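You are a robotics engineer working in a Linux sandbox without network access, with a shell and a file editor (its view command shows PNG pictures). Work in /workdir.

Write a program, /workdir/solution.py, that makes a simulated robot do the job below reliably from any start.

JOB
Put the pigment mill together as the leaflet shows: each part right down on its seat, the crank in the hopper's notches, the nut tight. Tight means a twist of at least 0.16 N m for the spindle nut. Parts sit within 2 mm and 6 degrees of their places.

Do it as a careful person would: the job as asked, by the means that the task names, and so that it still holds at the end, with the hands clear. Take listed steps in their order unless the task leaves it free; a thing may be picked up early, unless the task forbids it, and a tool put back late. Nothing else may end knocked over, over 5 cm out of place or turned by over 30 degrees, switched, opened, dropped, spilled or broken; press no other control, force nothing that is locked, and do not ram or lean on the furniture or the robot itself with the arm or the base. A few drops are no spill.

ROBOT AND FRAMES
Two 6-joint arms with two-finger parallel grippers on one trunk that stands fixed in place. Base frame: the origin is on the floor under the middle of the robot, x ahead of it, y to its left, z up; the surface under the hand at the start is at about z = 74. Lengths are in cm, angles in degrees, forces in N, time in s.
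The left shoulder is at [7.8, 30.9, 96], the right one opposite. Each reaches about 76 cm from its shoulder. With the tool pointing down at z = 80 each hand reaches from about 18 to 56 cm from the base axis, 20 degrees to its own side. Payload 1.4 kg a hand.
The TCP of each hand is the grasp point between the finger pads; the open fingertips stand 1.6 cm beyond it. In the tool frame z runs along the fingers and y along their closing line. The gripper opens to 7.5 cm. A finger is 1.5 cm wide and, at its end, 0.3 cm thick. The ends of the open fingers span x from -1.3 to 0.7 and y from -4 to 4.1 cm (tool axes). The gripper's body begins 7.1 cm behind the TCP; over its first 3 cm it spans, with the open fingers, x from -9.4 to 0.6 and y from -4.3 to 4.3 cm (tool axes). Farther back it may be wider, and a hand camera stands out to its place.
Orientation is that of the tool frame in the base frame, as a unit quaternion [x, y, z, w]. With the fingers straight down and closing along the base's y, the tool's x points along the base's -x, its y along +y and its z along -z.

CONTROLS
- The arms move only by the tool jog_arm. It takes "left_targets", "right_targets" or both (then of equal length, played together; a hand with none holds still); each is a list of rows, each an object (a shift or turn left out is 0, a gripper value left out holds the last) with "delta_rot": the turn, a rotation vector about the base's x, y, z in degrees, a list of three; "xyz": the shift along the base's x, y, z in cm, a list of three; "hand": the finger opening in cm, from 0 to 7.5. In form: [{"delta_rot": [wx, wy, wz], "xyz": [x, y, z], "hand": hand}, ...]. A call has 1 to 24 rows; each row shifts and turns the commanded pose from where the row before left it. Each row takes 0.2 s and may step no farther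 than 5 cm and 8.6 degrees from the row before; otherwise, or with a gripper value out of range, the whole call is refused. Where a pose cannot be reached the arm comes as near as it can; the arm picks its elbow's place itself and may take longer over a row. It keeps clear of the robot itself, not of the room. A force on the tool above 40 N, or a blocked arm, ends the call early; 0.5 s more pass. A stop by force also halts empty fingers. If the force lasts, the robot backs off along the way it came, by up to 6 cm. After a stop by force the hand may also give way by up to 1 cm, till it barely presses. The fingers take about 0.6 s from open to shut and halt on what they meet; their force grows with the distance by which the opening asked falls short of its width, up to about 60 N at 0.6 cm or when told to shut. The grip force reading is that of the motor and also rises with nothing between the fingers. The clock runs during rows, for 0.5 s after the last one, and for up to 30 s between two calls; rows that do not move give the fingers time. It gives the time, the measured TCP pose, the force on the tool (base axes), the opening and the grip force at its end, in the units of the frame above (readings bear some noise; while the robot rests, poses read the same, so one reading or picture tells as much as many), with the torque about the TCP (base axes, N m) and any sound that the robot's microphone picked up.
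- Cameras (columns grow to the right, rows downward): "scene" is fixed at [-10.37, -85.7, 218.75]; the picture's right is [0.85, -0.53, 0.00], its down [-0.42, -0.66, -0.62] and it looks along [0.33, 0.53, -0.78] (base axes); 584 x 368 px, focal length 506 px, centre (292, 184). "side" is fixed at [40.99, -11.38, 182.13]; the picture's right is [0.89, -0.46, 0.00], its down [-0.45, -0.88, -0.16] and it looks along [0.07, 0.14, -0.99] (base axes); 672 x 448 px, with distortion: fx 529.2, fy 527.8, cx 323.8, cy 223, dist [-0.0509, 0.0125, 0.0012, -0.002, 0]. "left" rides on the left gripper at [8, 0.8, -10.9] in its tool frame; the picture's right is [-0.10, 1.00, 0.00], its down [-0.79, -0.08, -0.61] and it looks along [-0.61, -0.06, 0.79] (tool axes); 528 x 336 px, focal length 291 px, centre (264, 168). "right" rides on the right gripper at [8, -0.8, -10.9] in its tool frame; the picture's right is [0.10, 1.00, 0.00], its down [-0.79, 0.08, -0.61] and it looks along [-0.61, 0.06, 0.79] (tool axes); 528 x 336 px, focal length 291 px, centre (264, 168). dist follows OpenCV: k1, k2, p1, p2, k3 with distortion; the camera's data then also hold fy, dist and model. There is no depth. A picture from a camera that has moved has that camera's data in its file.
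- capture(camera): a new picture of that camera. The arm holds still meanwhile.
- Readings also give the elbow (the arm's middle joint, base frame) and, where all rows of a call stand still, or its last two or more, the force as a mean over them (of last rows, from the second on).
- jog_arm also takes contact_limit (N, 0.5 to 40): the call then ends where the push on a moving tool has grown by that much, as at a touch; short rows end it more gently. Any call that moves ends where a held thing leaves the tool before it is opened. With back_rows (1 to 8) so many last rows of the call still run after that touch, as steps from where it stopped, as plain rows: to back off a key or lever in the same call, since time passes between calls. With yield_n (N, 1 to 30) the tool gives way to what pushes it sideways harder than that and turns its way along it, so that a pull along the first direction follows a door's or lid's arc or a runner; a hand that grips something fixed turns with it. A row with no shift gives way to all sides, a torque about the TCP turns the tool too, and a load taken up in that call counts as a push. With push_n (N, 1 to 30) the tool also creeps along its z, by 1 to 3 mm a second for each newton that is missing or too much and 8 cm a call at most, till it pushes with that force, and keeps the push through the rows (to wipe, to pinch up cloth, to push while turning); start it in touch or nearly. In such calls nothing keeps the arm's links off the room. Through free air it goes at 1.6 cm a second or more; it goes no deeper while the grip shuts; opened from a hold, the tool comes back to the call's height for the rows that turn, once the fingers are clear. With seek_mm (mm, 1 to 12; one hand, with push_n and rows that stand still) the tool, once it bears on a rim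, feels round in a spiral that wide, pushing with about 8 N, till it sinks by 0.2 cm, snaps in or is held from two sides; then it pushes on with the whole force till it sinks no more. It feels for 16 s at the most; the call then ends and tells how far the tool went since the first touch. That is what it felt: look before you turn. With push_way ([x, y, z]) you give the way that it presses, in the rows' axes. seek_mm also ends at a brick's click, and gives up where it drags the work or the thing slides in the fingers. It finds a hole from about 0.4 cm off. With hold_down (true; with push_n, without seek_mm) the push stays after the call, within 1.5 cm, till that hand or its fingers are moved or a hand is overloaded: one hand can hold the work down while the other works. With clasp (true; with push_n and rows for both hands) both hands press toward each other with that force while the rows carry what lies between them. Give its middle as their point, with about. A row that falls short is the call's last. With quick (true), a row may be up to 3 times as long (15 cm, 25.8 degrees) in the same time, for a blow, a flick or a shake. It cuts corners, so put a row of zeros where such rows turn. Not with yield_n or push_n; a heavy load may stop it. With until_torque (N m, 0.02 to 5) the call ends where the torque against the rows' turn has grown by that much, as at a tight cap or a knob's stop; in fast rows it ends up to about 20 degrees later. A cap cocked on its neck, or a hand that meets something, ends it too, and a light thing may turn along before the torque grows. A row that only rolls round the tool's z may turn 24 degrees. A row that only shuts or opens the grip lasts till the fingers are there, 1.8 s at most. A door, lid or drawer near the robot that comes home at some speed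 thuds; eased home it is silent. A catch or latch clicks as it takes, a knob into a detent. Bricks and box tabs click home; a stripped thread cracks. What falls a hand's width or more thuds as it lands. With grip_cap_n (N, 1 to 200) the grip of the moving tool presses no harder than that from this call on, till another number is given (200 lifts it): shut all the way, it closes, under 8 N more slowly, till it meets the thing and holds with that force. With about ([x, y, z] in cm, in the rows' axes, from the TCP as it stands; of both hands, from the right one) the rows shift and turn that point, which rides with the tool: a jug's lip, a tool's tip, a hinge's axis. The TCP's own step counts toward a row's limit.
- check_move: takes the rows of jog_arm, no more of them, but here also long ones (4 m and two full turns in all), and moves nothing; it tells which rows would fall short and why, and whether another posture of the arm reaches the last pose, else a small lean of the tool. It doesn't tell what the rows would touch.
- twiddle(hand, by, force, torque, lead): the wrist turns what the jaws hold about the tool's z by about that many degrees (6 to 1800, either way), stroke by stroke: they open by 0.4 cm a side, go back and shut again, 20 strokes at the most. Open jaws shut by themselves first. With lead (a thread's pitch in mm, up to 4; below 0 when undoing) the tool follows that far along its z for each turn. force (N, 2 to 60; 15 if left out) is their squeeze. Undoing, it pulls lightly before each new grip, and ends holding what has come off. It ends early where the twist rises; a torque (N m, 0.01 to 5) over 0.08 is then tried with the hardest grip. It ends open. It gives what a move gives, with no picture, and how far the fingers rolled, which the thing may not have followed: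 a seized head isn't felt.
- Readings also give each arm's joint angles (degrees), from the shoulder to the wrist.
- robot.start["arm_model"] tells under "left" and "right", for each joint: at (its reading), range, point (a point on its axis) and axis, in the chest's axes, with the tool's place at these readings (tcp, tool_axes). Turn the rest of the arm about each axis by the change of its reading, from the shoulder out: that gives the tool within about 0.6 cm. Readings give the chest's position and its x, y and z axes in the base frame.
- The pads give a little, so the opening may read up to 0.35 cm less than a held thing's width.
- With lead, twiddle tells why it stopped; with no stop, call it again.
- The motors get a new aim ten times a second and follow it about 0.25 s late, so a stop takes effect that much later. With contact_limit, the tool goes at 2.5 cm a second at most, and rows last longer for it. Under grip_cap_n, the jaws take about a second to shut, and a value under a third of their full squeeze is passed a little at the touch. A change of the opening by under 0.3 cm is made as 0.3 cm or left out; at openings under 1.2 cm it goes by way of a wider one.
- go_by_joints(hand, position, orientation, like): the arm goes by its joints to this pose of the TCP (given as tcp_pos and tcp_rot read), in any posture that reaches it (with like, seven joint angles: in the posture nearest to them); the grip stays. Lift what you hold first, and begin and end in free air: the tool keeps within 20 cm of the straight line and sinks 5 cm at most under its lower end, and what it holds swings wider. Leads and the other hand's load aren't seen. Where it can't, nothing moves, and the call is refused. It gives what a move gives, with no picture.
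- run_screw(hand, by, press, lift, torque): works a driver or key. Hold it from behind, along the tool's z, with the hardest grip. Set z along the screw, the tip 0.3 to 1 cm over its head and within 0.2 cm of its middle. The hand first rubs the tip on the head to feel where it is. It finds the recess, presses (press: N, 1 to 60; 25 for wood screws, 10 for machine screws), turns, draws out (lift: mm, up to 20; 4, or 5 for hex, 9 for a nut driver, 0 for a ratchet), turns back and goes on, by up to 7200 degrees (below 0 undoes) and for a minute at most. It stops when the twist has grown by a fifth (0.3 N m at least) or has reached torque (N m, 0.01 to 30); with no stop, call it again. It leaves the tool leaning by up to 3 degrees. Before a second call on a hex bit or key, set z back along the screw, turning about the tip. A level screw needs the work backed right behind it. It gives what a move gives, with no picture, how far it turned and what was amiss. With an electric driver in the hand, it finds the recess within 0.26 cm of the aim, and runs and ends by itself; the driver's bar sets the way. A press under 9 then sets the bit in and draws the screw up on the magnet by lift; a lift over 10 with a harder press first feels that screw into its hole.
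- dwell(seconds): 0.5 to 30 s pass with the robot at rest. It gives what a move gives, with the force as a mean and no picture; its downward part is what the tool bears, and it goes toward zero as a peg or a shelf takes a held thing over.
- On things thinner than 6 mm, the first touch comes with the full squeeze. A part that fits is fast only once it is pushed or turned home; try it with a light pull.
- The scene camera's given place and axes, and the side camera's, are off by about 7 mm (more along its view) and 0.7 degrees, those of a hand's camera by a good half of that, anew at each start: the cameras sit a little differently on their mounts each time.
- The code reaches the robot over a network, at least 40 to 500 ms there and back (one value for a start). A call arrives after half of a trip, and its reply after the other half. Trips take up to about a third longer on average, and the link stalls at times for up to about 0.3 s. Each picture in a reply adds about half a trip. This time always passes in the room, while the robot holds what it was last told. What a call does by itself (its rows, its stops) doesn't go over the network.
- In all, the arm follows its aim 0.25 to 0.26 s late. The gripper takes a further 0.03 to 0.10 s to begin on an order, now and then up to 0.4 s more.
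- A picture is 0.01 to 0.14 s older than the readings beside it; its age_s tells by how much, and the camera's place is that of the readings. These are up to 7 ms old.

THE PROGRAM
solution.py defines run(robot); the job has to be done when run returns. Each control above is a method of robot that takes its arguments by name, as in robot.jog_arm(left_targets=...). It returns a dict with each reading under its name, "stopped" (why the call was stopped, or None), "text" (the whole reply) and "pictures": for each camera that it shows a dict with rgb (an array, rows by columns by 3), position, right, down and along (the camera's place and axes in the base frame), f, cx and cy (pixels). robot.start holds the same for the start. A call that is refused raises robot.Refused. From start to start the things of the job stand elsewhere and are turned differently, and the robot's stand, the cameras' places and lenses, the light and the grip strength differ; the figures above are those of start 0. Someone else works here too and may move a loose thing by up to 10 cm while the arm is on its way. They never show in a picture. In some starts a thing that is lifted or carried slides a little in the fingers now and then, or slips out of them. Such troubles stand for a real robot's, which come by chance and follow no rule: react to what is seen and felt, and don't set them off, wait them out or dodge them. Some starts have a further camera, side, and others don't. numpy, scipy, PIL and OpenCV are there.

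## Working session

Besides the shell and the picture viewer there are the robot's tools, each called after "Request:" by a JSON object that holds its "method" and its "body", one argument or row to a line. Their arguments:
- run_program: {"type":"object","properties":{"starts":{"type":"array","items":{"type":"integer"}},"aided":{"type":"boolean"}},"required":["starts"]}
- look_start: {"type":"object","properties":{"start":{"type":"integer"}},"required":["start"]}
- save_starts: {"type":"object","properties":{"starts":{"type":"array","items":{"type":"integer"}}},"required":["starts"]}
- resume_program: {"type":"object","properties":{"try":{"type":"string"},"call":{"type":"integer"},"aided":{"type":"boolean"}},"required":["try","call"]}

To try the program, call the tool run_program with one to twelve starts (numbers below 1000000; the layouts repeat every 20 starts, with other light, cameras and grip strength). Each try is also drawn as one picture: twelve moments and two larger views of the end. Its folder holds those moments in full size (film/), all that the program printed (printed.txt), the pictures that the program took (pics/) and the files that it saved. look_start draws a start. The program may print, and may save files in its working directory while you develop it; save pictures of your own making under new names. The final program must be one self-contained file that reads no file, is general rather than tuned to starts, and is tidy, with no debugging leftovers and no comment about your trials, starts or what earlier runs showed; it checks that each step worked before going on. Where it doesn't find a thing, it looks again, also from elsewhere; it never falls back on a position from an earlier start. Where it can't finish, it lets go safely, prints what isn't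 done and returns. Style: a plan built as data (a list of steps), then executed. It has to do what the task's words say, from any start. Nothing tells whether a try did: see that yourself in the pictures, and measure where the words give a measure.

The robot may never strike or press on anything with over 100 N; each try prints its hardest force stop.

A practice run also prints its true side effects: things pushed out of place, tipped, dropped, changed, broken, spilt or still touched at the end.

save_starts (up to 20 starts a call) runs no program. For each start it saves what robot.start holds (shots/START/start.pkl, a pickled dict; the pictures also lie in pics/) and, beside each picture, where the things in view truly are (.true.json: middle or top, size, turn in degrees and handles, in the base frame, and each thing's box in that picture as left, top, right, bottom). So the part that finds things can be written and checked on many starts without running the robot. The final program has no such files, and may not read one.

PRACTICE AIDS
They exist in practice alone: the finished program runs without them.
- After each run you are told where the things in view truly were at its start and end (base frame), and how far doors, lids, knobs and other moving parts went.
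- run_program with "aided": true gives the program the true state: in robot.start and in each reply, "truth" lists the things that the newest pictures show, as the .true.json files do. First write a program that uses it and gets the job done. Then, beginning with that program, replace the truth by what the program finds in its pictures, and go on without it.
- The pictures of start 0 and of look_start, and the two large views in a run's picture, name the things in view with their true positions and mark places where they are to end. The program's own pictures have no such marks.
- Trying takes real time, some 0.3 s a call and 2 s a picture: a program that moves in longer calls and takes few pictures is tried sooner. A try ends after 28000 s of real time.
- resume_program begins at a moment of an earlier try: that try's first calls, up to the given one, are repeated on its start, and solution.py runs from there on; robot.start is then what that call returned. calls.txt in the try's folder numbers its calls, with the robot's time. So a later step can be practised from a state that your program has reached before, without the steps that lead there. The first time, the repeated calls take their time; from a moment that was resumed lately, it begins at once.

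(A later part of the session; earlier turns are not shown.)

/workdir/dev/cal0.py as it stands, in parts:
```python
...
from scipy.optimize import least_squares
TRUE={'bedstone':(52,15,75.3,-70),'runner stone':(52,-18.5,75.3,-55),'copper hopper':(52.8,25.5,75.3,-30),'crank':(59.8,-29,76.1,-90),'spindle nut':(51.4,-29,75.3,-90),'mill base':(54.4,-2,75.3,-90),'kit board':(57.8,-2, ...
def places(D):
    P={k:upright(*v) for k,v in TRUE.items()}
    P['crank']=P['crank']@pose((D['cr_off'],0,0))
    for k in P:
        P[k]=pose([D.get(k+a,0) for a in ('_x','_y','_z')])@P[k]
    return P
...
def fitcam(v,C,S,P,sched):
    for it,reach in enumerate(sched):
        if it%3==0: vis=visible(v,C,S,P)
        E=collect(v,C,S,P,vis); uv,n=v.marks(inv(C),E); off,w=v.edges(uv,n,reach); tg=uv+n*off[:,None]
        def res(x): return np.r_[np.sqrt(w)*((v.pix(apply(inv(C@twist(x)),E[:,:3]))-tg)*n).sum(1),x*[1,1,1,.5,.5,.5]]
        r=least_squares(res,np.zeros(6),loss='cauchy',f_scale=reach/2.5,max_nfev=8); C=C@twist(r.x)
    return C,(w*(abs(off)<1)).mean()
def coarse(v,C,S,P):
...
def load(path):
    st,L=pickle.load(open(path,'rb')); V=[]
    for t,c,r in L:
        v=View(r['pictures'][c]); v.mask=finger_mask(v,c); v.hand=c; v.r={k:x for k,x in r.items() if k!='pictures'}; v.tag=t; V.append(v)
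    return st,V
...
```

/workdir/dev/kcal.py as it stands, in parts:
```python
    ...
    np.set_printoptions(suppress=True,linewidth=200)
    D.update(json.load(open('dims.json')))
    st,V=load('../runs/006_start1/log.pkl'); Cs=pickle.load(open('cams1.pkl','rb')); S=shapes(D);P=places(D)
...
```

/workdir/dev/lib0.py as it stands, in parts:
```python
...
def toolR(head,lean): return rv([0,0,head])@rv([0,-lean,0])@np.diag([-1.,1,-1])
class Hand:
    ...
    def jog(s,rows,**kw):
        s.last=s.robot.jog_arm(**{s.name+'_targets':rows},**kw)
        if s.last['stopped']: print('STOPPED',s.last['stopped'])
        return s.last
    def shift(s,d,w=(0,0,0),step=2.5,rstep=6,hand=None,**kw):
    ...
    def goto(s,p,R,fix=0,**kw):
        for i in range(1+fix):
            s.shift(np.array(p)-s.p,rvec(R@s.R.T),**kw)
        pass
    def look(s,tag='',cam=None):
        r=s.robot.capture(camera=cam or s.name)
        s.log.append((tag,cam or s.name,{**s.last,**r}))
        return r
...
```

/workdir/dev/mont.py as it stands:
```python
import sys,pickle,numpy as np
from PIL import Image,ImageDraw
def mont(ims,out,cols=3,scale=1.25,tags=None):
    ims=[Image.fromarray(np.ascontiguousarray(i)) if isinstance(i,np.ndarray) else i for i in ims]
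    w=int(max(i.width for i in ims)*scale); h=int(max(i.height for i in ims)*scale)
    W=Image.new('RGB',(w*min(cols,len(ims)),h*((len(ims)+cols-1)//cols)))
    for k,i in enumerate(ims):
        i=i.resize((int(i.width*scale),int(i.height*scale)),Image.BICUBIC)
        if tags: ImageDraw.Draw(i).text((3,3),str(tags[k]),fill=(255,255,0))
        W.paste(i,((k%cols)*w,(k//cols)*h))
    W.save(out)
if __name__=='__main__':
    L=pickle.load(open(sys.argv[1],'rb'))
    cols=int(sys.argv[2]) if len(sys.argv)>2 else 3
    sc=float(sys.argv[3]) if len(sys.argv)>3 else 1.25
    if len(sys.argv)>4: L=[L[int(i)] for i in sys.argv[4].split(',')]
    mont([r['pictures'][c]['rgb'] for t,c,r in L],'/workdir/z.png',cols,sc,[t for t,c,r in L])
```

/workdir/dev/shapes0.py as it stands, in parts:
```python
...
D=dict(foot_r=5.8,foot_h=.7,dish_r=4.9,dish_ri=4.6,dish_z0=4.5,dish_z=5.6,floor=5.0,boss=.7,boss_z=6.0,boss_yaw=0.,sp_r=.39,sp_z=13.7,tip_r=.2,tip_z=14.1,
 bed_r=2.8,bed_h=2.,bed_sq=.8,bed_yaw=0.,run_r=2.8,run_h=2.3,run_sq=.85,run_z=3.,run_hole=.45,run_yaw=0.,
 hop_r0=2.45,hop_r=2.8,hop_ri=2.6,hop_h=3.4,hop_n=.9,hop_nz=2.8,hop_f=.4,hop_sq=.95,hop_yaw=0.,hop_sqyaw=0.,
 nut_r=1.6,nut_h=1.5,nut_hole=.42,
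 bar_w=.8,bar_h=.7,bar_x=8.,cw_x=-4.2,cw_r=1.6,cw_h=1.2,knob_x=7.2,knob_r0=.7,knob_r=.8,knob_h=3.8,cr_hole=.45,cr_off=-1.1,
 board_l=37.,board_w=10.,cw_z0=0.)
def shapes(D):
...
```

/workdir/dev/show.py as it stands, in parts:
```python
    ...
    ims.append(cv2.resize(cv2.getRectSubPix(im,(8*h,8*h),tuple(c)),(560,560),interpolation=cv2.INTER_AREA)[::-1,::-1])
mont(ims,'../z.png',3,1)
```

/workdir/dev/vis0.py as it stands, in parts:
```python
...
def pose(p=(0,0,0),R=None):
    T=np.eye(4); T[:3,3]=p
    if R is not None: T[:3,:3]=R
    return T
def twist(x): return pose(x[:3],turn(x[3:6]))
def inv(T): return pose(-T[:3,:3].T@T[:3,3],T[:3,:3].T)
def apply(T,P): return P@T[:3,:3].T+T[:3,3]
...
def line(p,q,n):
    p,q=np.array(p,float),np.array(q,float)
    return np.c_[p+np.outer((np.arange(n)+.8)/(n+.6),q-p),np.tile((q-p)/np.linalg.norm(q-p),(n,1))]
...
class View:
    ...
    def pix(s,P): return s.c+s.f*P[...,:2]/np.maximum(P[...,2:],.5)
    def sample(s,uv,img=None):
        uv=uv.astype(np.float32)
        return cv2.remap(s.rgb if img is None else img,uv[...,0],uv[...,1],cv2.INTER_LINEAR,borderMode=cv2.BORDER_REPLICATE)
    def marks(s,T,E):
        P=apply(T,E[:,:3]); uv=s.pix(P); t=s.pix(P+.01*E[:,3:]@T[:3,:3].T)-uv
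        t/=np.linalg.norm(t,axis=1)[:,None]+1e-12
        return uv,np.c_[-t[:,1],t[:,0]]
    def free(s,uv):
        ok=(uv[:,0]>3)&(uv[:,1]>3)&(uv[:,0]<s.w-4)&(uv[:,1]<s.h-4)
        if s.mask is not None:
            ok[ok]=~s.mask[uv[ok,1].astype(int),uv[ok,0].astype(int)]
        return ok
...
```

```bash
cd /workdir/dev; cat > fitall.py <<'EOF'
from cal0 import *
import json
D.update(json.load(open('dims.json')))
D.update(dish_ri=4.7,hop_ri=2.58,hop_r=2.79,cr_hole=.45,hop_f=.35)
S=shapes(D);P=places(D)
for s in map(int,sys.argv[1:]):
    st,V=load(f'../runs/006_start{s}/log.pkl'); out=[]
    for i,v in enumerate(V):
        C,q=fitcam(v,coarse(v,v.read,S,P),S,P,[5,4,3,3,2,2,1.5,1.5,1]); out.append(C)
        print(f'{q:.2f}',end=' ')
    print(); pickle.dump(out,open(f'cams{s}.pkl','wb'))
EOF
export OMP_NUM_THREADS=1 OPENBLAS_NUM_THREADS=1; (python3 fitall.py 0 1 & python3 fitall.py 3; wait)
cat > rz.py <<'EOF'
from cal0 import *
import json
D.update(json.load(open('dims.json'))); D.update(dish_ri=4.7,hop_ri=2.58,hop_r=2.79,cr_hole=.45,hop_f=.35)
S=shapes(D);P=places(D); ims=[]
data=[(v,C) for s in (0,1,3) for v,C in zip(load(f'../runs/006_start{s}/log.pkl')[1],pickle.load(open(f'cams{s}.pkl','rb'))) if v.tag not in('c2','m3','m4')]
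for k,(r0,z0,L,xo) in [('mill base',(3.5,3,3,0)),('mill base',(3.5,-.5,3,0)),('mill base',(0,12,3,0)),('bedstone',(0.5,-.5,3,0)),('runner stone',(0.5,-.3,3,0)),('copper hopper',(1,-.3,4,0)),('spindle nut',(0,-.5,3,0)),('crank',(0,-.8,3,D['cw_x'])),('crank',(0,0.3,4.5,D['knob_x']))]:
    N=100; r,z=np.meshgrid(r0+np.arange(N)*L/N,z0+L-np.arange(N)*L/N); acc=np.zeros((N,N)); cnt=np.zeros((N,N))+1e-6
    for v,C in data:
        T=inv(C)@P[k]@pose((xo,0,0)); c=apply(T,np.array([0,0,z0+L/2])); 
        if c[2]<5 or np.linalg.norm(c)>28: continue
        g=cv2.GaussianBlur(v.rgb,(0,0),.5); gx,gy=cv2.Sobel(g,-1,1,0)/8,cv2.Sobel(g,-1,0,1)/8; lum=g.mean(2)+30
        for a in np.radians(np.arange(0,360,12)):
            E=np.c_[r.ravel()*np.cos(a),r.ravel()*np.sin(a),z.ravel(),np.tile([-np.sin(a),np.cos(a),0],(N*N,1))]
            uv,n=v.marks(T,E); ok=v.free(uv).reshape(N,N); uv=uv.reshape(N,N,2); n=n.reshape(N,N,2)
            d=np.linalg.norm(v.sample(uv,gx)*n[...,:1]+v.sample(uv,gy)*n[...,1:],axis=2)/v.sample(uv,lum)
            acc+=ok*(d/(d+.15))**2; cnt+=ok
    m=acc/cnt; m=(m-m.min())/(m.max()-m.min())
    im=cv2.applyColorMap(cv2.resize((255*m**1.5).astype(np.uint8),(500,500),interpolation=cv2.INTER_CUBIC),cv2.COLORMAP_INFERNO)[...,::-1].copy()
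    for t in np.arange(-1,16,.5):
        x=int((t-r0)/L*500+2); y=int((z0+L-t)/L*500+2)
        cv2.line(im,(x,0),(x,500),(0,120,120)); cv2.putText(im,f'{t}',(x+2,495),0,.45,(0,255,255))
        cv2.line(im,(0,y),(500,y),(0,120,120)); cv2.putText(im,f'{t}',(2,y-2),0,.45,(0,255,255))
    ims.append(im)
mont(ims,'../z.png',3,1)
EOF
time python3 rz.py
```

```text
0.86 0.81 0.84 0.81 0.86 0.87 0.82 0.79 0.82 0.84 0.75 0.77 0.75 0.76 0.74 0.80 0.68 0.86 0.78 0.80 0.85 0.85 0.81 0.83 0.68 0.32 0.85 0.85 0.83 0.85 0.82 0.81 0.77 0.80 0.81 0.55 0.79 0.79 0.78 0.82 0.78 
0.87 0.85 0.87 0.85 0.85 0.91 0.85 0.82 0.88 0.84 0.78 0.81 0.77 0.79 0.76 0.81 0.71 0.85 0.80 0.84 0.87 0.81 0.80 0.83 0.81 0.82 0.83 0.79 0.74 0.81 0.78 0.78 0.75 0.75 0.79 0.81 0.77 0.81 0.70 0.79 0.74 
0.85 0.86 0.88 0.85 0.88 0.88 0.86 0.82 0.85 0.84 0.81 0.79 0.79 0.82 0.79 0.86 0.74 0.85 0.81 0.85 0.86 0.84 0.83 0.84 0.85 0.82 0.84 0.83 0.80 0.82 0.77 0.79 0.79 0.77 0.77 0.83 0.79 0.78 0.73 0.77 0.73 
real	0m17.173s
user	0m16.804s
sys	0m0.155s
```

View /workdir/z.png

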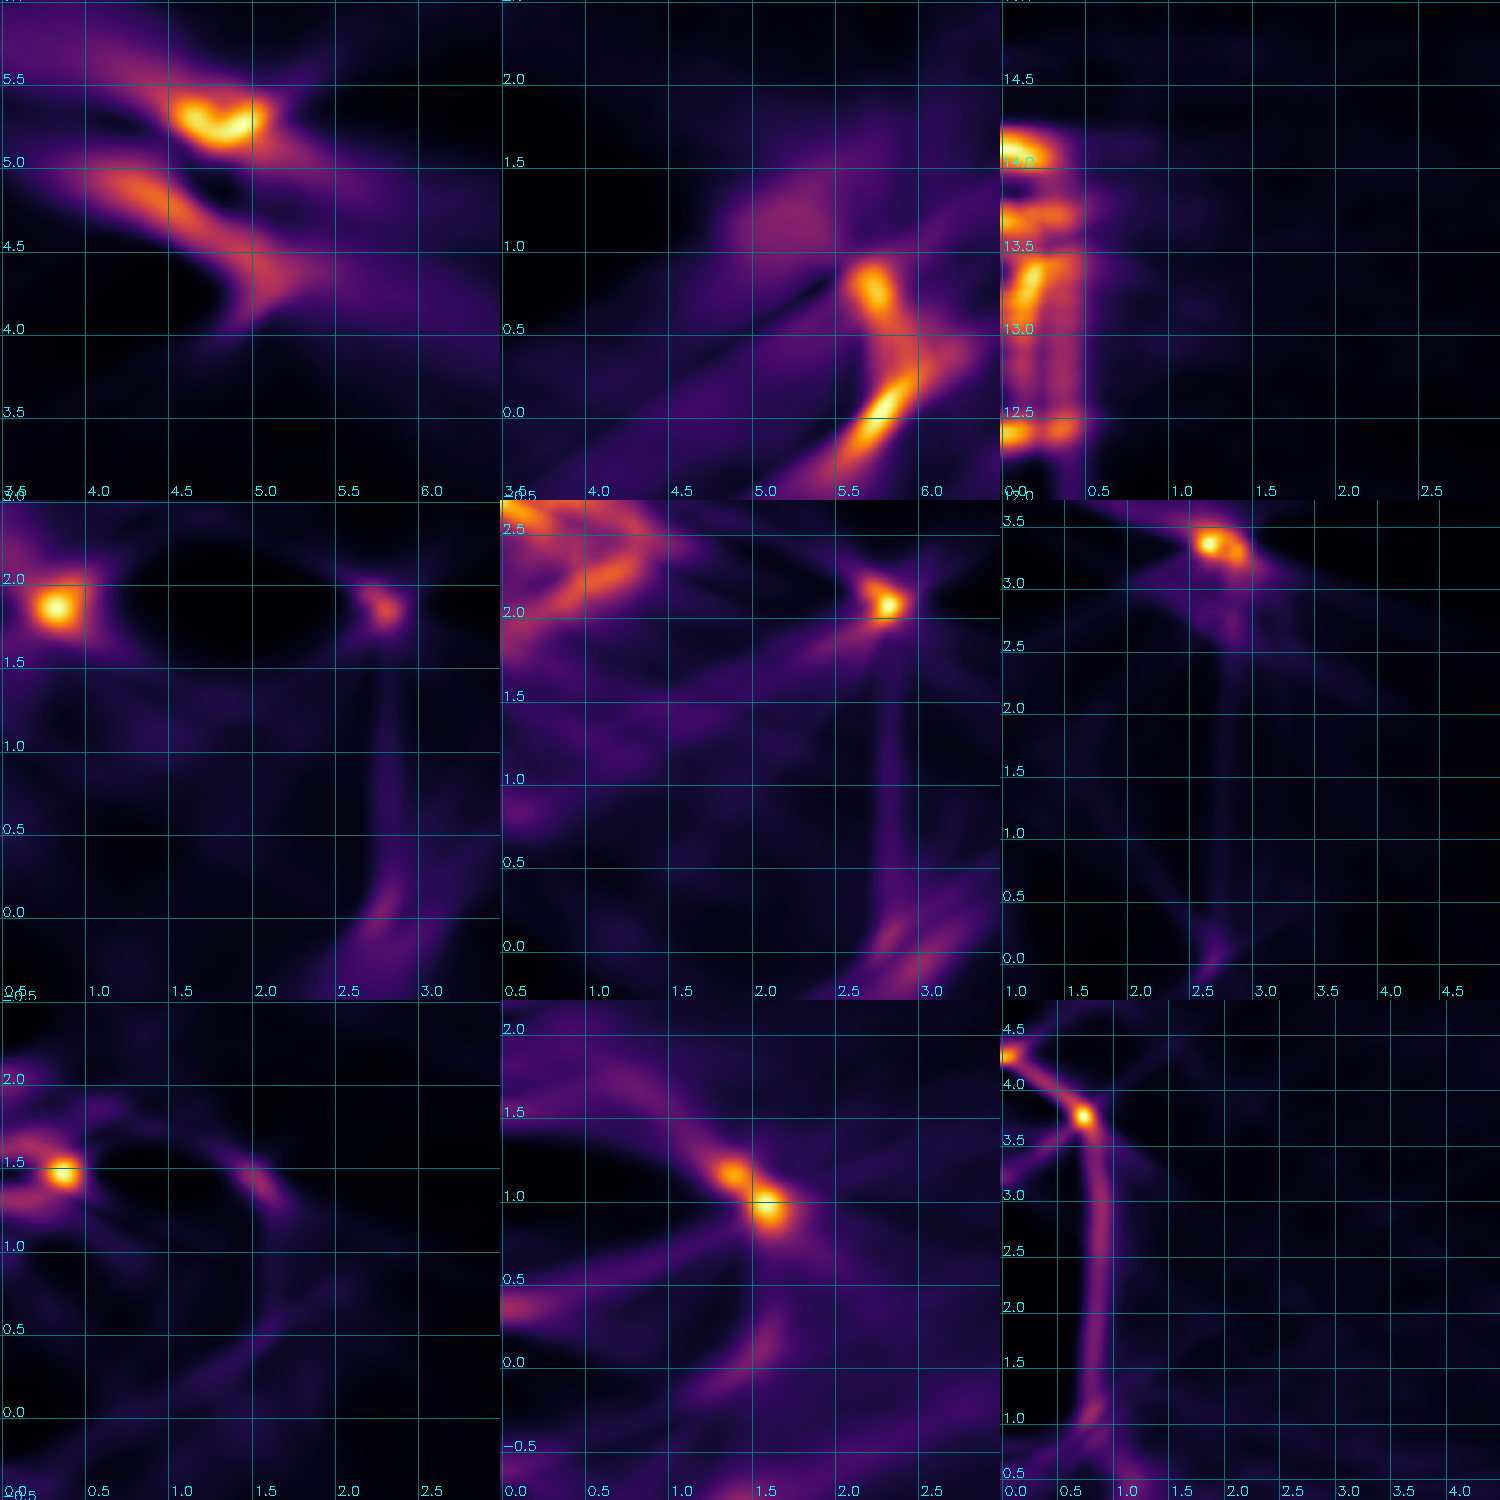

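```bash
cd /workdir/dev; cat > e4.py <<'EOF'
def run(robot):
    r=Hand(robot,'right'); l=Hand(robot,'left')
    for h,p,hd in ((r,[56,-14,90],0),(l,[56,18,90],0)):
        h.goto([44,p[1]*1.3,96],toolR(hd,10)); h.goto([p[0]-8,p[1],88],toolR(hd,-5))
        for w in (7.5,5.5,3.2,1.6,0):
            h.jog([{'hand':w}]*5); h.look(f'w{w}')
        h.jog([{'hand':7.5}]*4)
        h.goto([38,p[1]*1.6,96],toolR(hd,10))
    r.goto([54.4,-2,95],toolR(30,40)); r.shift([0,0,-2.5])
    for p,hd,ln in (([50,14,96],-70,45),([50,12,91],-70,55),([47,12,94],-55,40)):
        l.goto(p,toolR(hd,ln)); l.look('other')
    r.look('own'); r.look('scene','scene'); r.look('side','side')
    r.jog([{'hand':3.2}]*5); l.last=r.last; l.look('other')
    l.goto([38,30,98],toolR(0,10))
    pickle.dump((robot.start,r.log+l.log),open('log.pkl','wb'))
EOF
cat lib0.py e4.py > ../solution.py
```

```text
(no output)
```

Request:
{"method": "run_program", "body": {
  "starts": [1],
  "aided": true
}}

```text
start 1: the program ran to its end; ended at 50 s after 42 calls; force stops 0; side effects: none; picture: runs/007_start1/film.png
truly, at the start (base frame, cm): bedstone middle [52.0, 15.0, 76.3], turned -70.0 degrees; runner stone middle [52.0, -18.5, 76.8], turned -55.0 degrees; copper hopper middle [52.8, 25.5, 77.0], turned -30.0 degrees; crank middle [59.8, -29.0, 78.1], turned -90.0 degrees; spindle nut middle [51.4, -29.0, 76.0], turned -90.0 degrees
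truly, at the end (base frame, cm): bedstone middle [52.0, 15.0, 76.3], turned -70.0 degrees; runner stone middle [52.0, -18.5, 76.8], turned -55.0 degrees; copper hopper middle [52.8, 25.5, 77.0], turned -30.0 degrees; crank middle [59.8, -29.0, 78.1], turned -90.0 degrees; spindle nut middle [51.4, -29.0, 76.0], turned -90.0 degrees; mill base middle [54.4, -2.0, 82.3], turned -90.0 degrees; kit board middle [57.8, -2.0, 75.0], turned -90.0 degrees; leaflet middle [83.2, -6.3, 87.3], turned -96.0 degrees
```

```bash
cd /workdir; python3 - <<'EOF'
import sys; sys.path.insert(0,'dev')
from mont import *
st,L=pickle.load(open('runs/007_start1/log.pkl','rb'))
sel=[0,2,4,5,6,7,8,10,13,14,15,16]
g=lambda a:(255*(a/255.)**.55).astype(np.uint8)
mont([g(L[i][2]['pictures'][L[i][1]]['rgb'][::-1,::-1]) for i in sel],'z.png',3,1.0,[f'{i} {L[i][0]}' for i in sel])
print([(r['right_grip_width'],r['left_grip_width']) for t,c,r in L])
EOF
```

```text
[(7.5, 7.5), (5.5, 7.5), (3.21, 7.5), (1.6, 7.5), (0.0, 7.5), (7.48, 7.49), (7.48, 7.49), (7.48, 7.49), (7.48, 7.5), (7.48, 5.5), (7.48, 3.21), (7.48, 1.6), (7.48, 0.0), (7.48, 7.49), (7.48, 7.49), (7.48, 7.49), (3.23, 7.49)]
```

View /workdir/z.png

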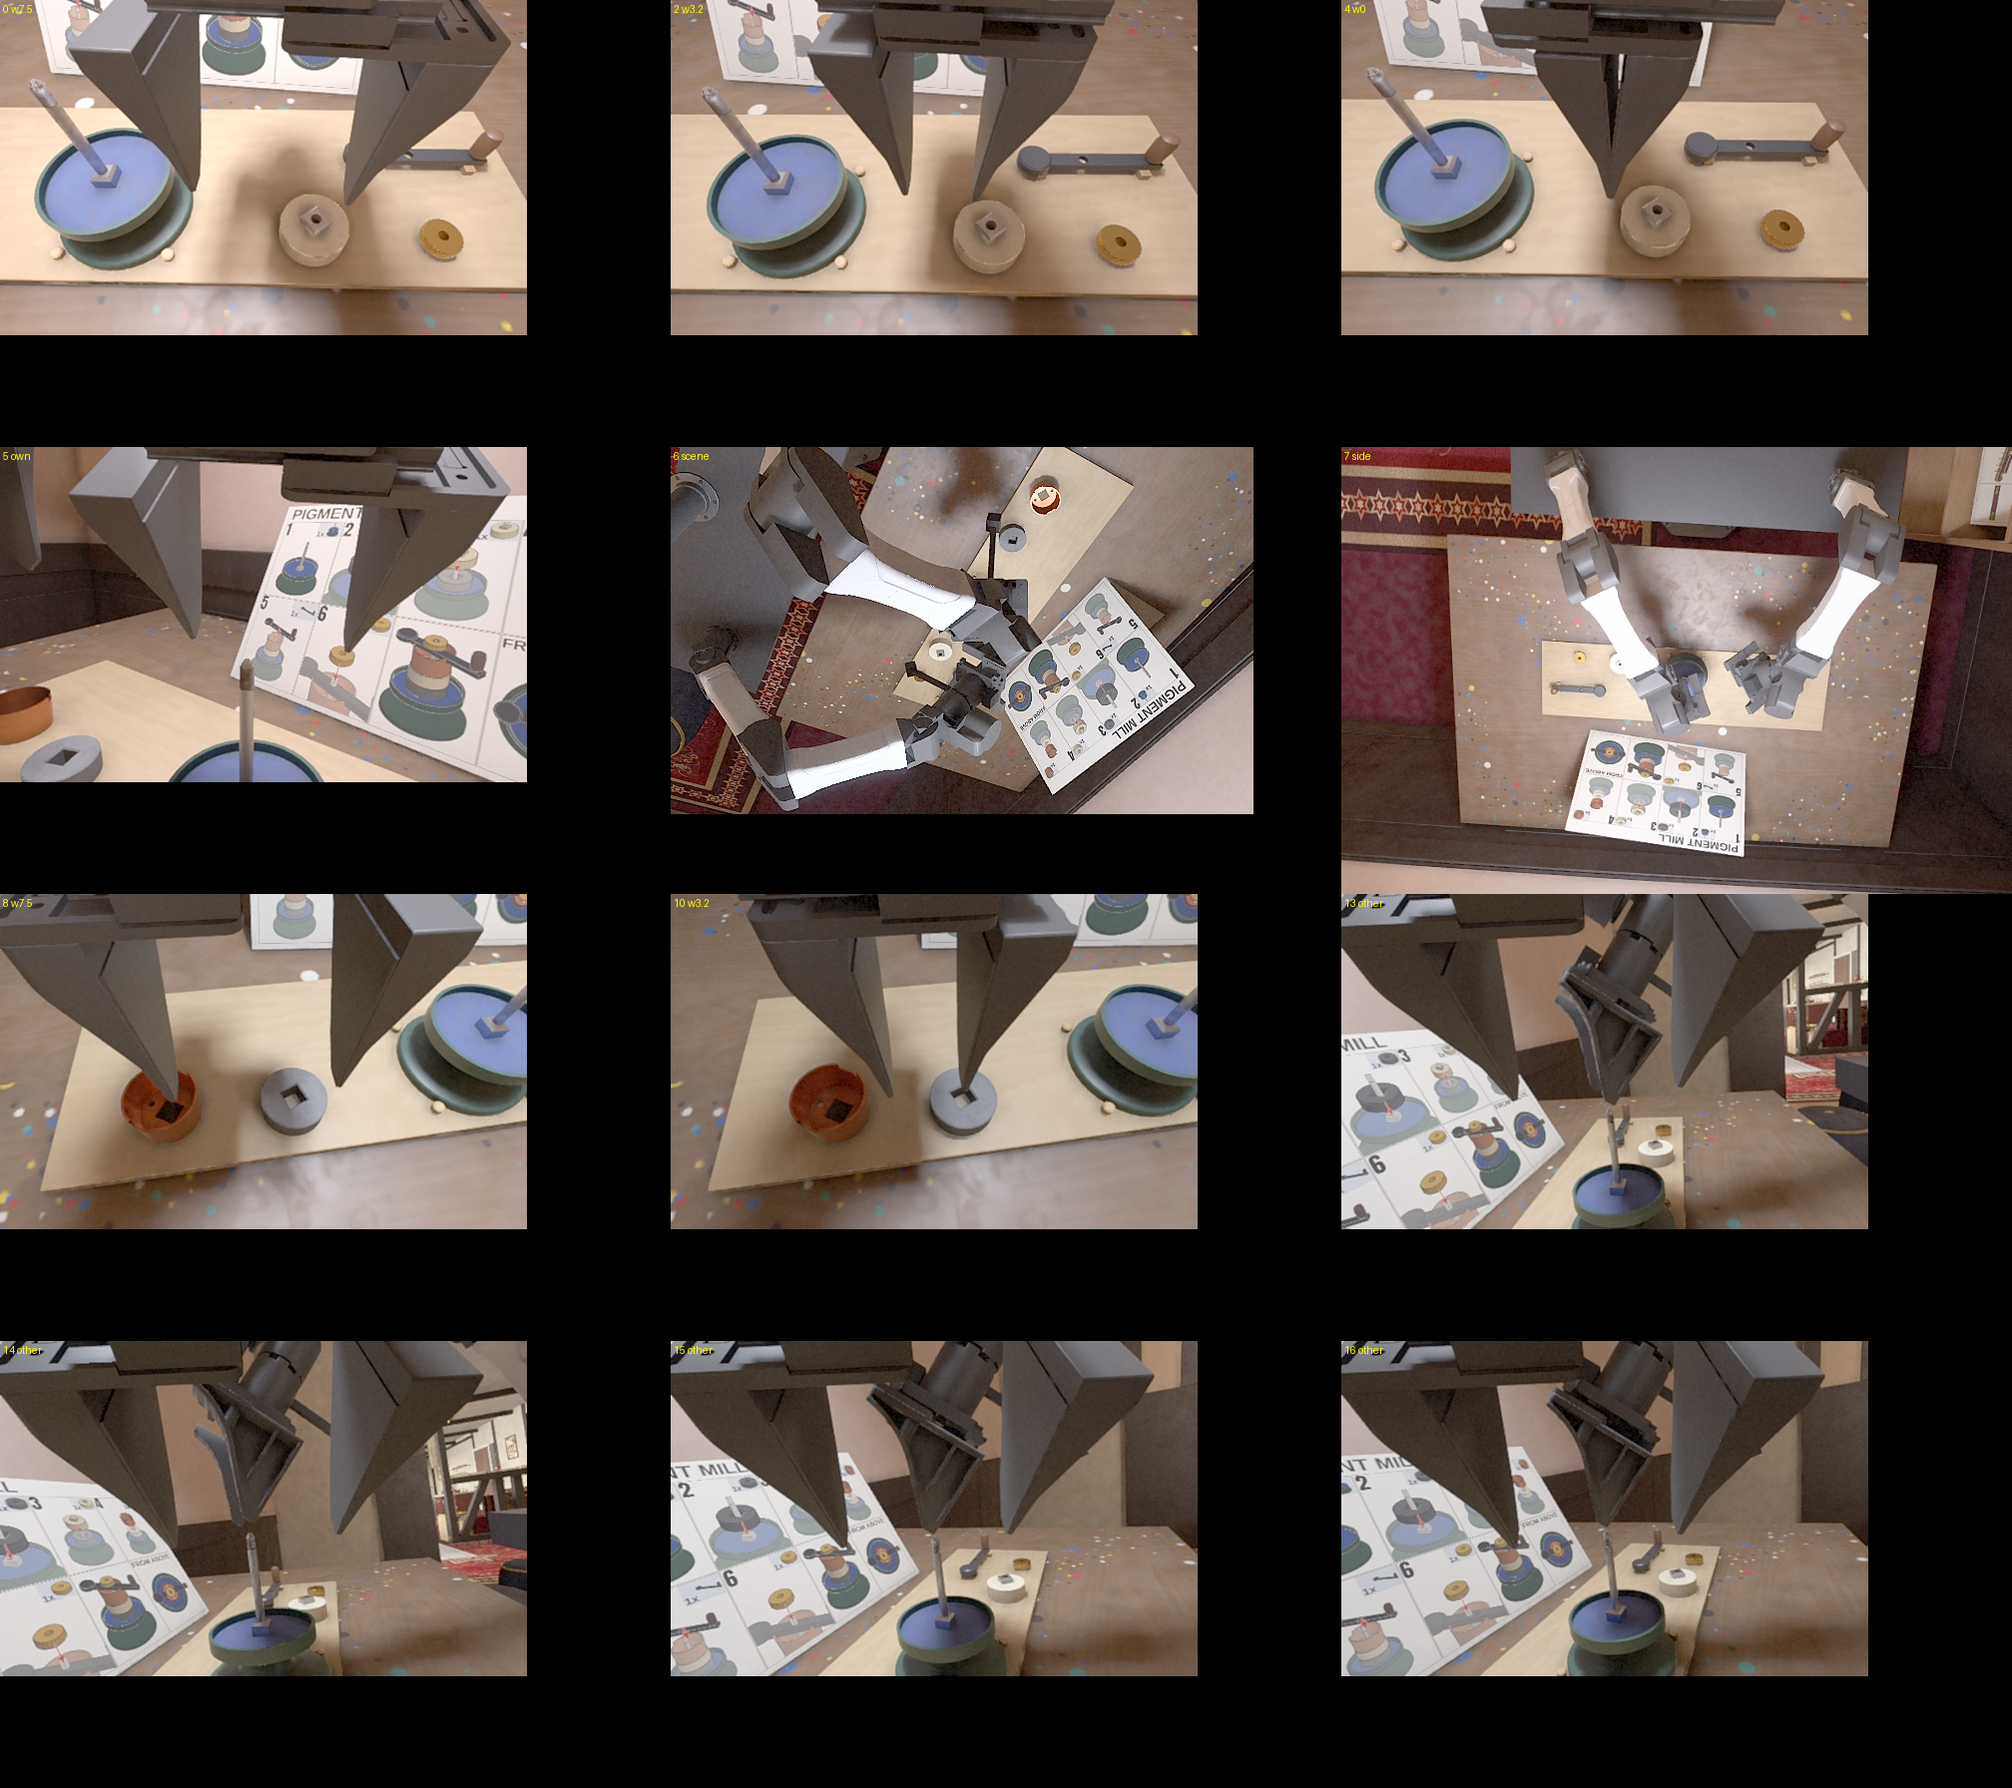

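```bash
cd /workdir; python3 - <<'EOF'
import sys; sys.path.insert(0,'dev')
from mont import *
import cv2
st,L=pickle.load(open('runs/007_start1/log.pkl','rb'))
g=lambda a:(255*(a/255.)**.5).astype(np.uint8)
def grid(i,x0,y0,w,h,s):
    a=g(L[i][2]['pictures'][L[i][1]]['rgb'])[y0:y0+h,x0:x0+w]; a=cv2.resize(a,None,fx=s,fy=s,interpolation=cv2.INTER_CUBIC)
    for x in range(x0-x0%20+20,x0+w,20):
        for y in range(y0-y0%20+20,y0+h,20): cv2.circle(a,(int((x-x0+.5)*s),int((y-y0+.5)*s)),1,(255,0,0),-1)
        cv2.putText(a,str(x),(int((x-x0)*s)-12,12),0,.4,(255,0,0))
    for y in range(y0-y0%20+20,y0+h,20): cv2.putText(a,str(y),(0,int((y-y0)*s)+5),0,.4,(255,0,0))
    return a
A=grid(0,0,116,528,220,3); B=grid(2,0,116,528,220,3)
C=np.hstack([grid(15,190,110,132,165,4),grid(13,190,110,132,165,4),grid(14,190,110,132,165,4)])
Image.fromarray(np.vstack([A,B,C])).save('z.png')
EOF
```

```text
(no output)
```

View /workdir/z.png

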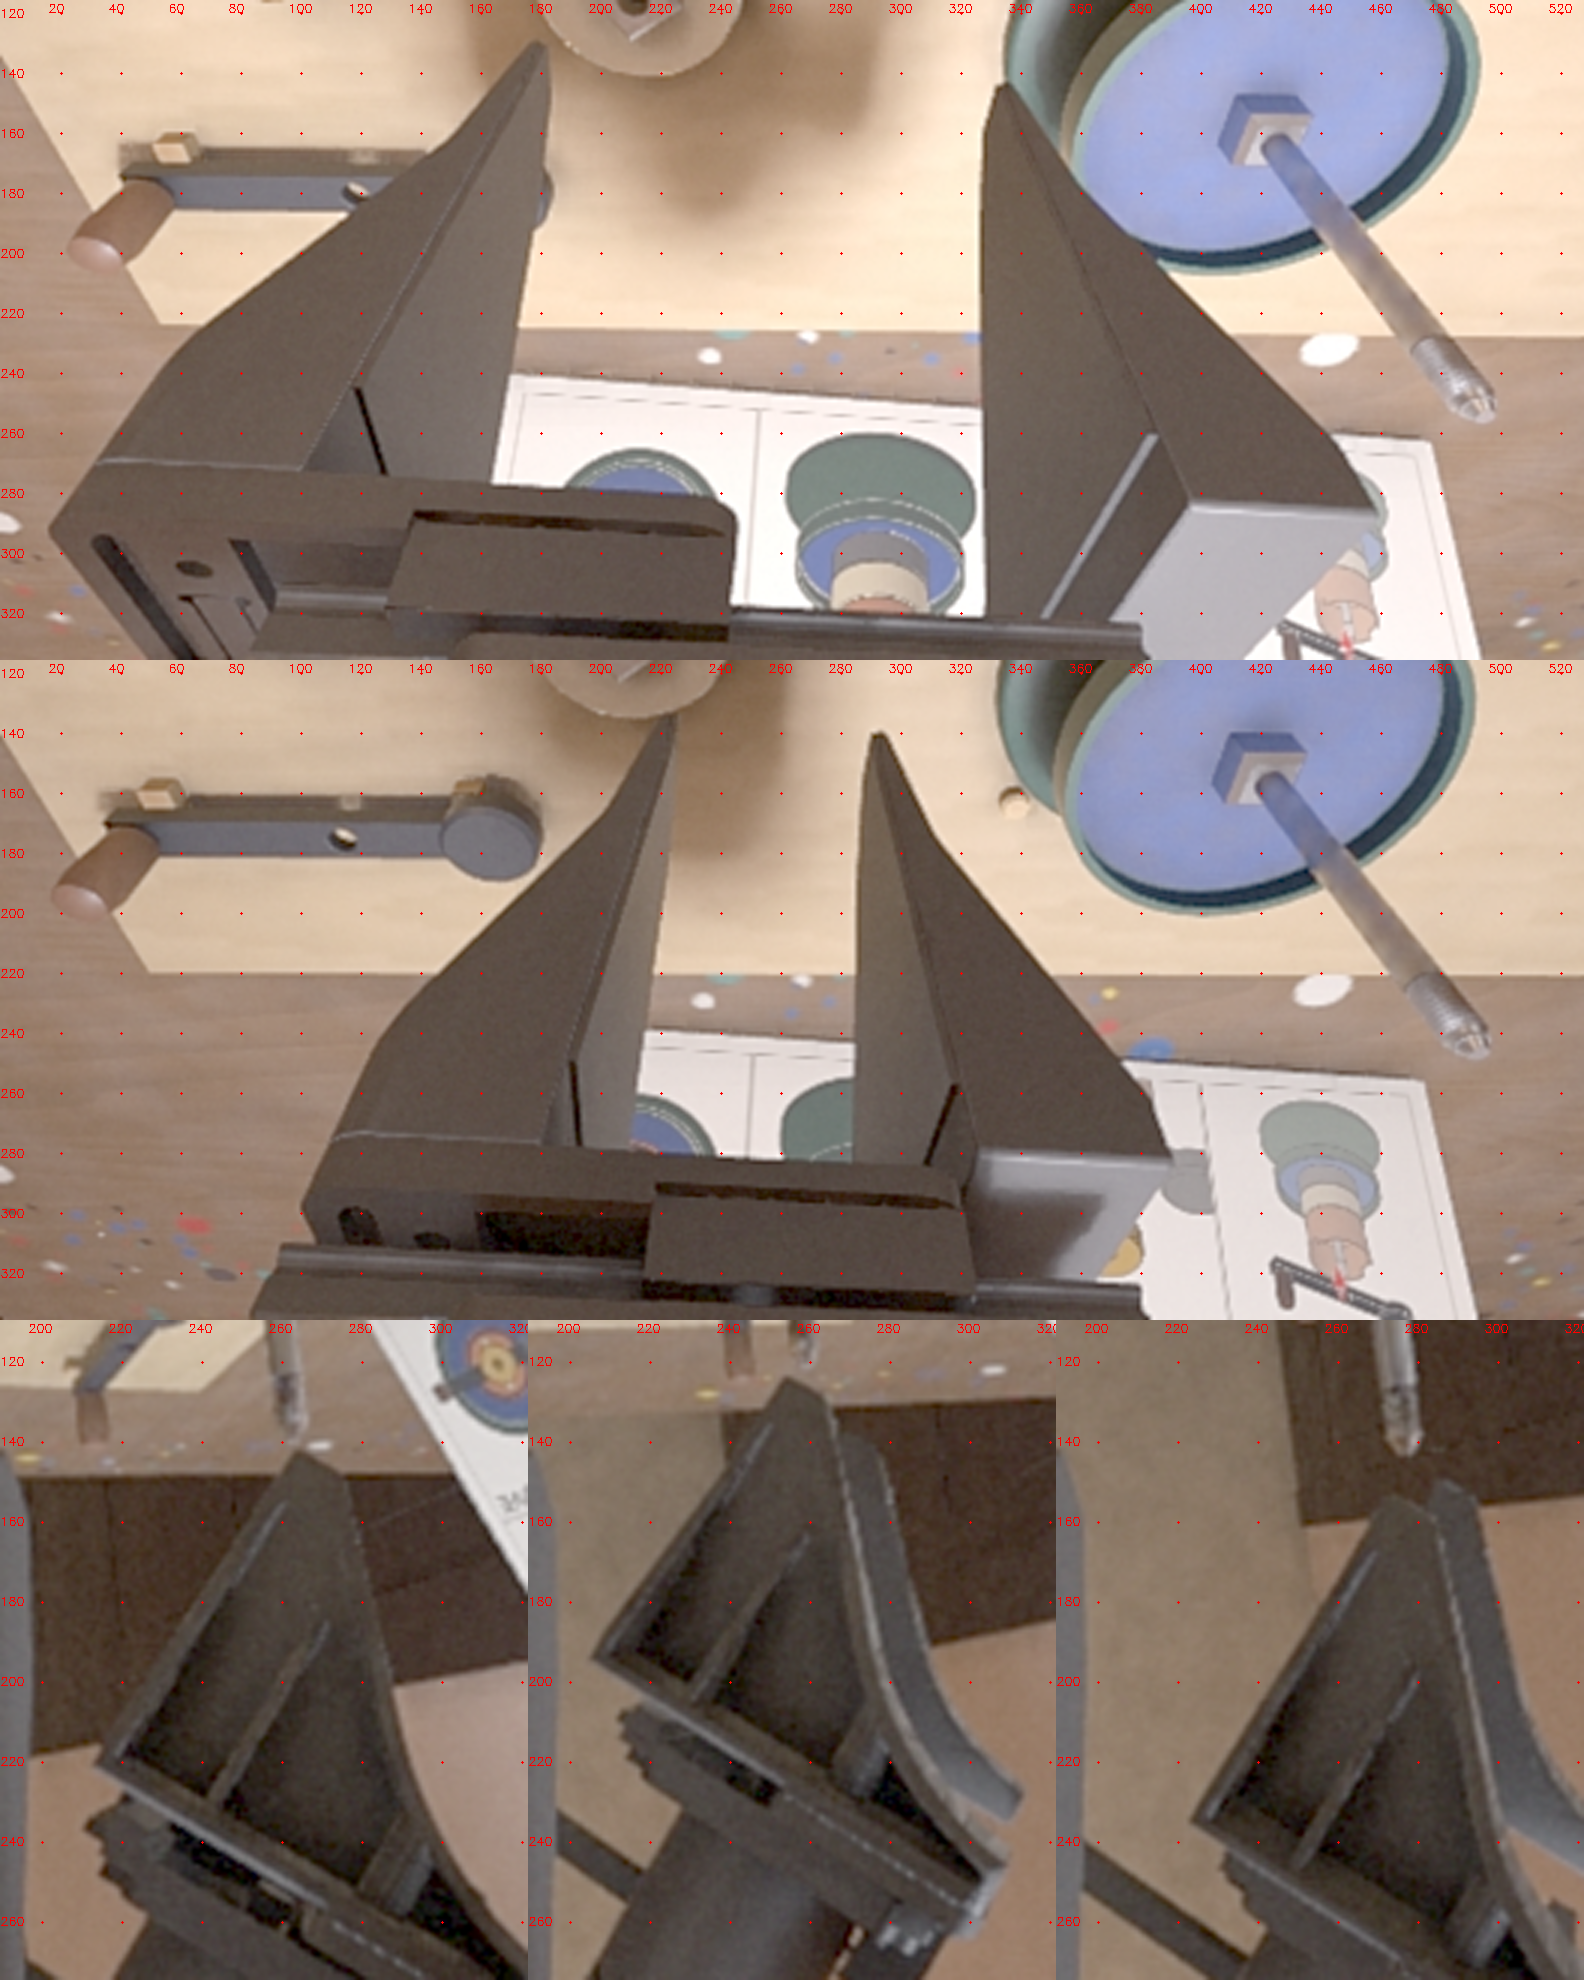

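```bash
cd /workdir/dev; python3 - <<'EOF'
from vis0 import *
import pickle
from scipy.optimize import least_squares
np.set_printoptions(suppress=True,precision=2)
st,L=pickle.load(open('../runs/007_start1/log.pkl','rb'))
r=L[0][2]; v=View(r['pictures']['right']); T=pose(r['right_tcp_pos'],Rotation.from_quat(r['right_tcp_rot']).as_matrix()); M=inv(T)@v.read
print(M)
obs={'tip':[(-1,7.5,179.5,129.5),(-1,3.21,222.5,133.5),(1,7.5,334,143.5),(1,3.21,292.5,139.5)],
'knee':[(-1,7.5,150,163),(-1,3.21,201,167),(1,7.5,356,175),(1,3.21,311,173)],
'knee2':[(-1,7.5,58,234),(-1,3.21,127,240),(1,7.5,443,260),(1,3.21,382,258)],
'base_in':[(1,7.5,397,283),(1,3.21,325,279),(-1,7.5,100,272),(-1,3.21,180,277)],
'base_out':[(1,7.5,458,287),(1,3.21,391,283),(-1,7.5,31,270),(-1,3.21,110,274)],
'pad_end':[(-1,7.5,118,245),(-1,3.21,190,249),(1,7.5,385,260),(1,3.21,319,257)],
'tipfar':[(-1,7.5,183,156),(1,7.5,328,166),(1,3.21,286,165)]}
K=list(obs)
def res(x):
    C=M@twist(x[:6]); o=[x[:6]/.4]
    for i,k in enumerate(K):
        a=x[6+3*i:9+3*i]
        for s,w,u,vv in obs[k]: o.append(v.pix(apply(inv(C),np.array([a[0],s*(w/2+a[1]),a[2]])))-(u,vv))
    o.append((x[[6,8]]-[.55,1.6])*20)
    return np.concatenate(o)
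r=least_squares(res,np.r_[np.zeros(6),np.tile([.6,0,0],len(K))]); print(r.x[:6],r.cost)
for i,k in enumerate(K): print(k,r.x[6+3*i:9+3*i])
for s in range(20):
    d=pickle.load(open(f'../shots/{s}/start.pkl','rb'))
    for h in('left','right'):
        v=View(d['pictures'][h]); T=pose(d[h+'_tcp_pos'],Rotation.from_quat(d[h+'_tcp_rot']).as_matrix()); M=inv(T)@v.read
        if s<4: print(h,v.f,v.rgb.shape,M[:3,3],M[:3,2])
print({pickle.load(open(f'../shots/{s}/start.pkl','rb'))['pictures']['left']['f'] for s in range(20)})
EOF
```

```text
[[  0.1   -0.79  -0.61   7.95]
 [  0.99   0.08   0.06  -0.74]
 [ -0.    -0.61   0.79 -10.92]
 [  0.     0.     0.     1.  ]]
[ 0.32 -0.21 -0.14  0.05 -0.3   0.52] 61.389335904423255
tip [0.55 0.15 1.6 ]
knee [ 0.14  0.89 -0.58]
knee2 [ 0.52  2.44 -5.12]
base_in [ 0.64  0.49 -6.25]
base_out [ 0.4   2.55 -6.13]
pad_end [ 0.62  0.41 -5.37]
tipfar [-0.45 -0.1   0.82]
left 290.7 (336, 528, 3) [  7.98   0.72 -10.88] [-0.61 -0.06  0.79]
right 290.7 (336, 528, 3) [  7.97  -0.88 -10.92] [-0.61  0.06  0.79]
left 290.7 (336, 528, 3) [  7.96   0.83 -10.9 ] [-0.61 -0.06  0.79]
right 290.7 (336, 528, 3) [  7.96  -0.73 -10.92] [-0.61  0.06  0.79]
left 290.7 (336, 528, 3) [  8.02   0.8  -10.91] [-0.61 -0.06  0.79]
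right 290.7 (336, 528, 3) [  8.04  -0.71 -10.96] [-0.61  0.06  0.79]
left 290.7 (336, 528, 3) [  7.93   0.77 -10.86] [-0.61 -0.06  0.79]
right 290.7 (336, 528, 3) [  7.92  -0.79 -10.94] [-0.61  0.06  0.79]
{290.7}
```

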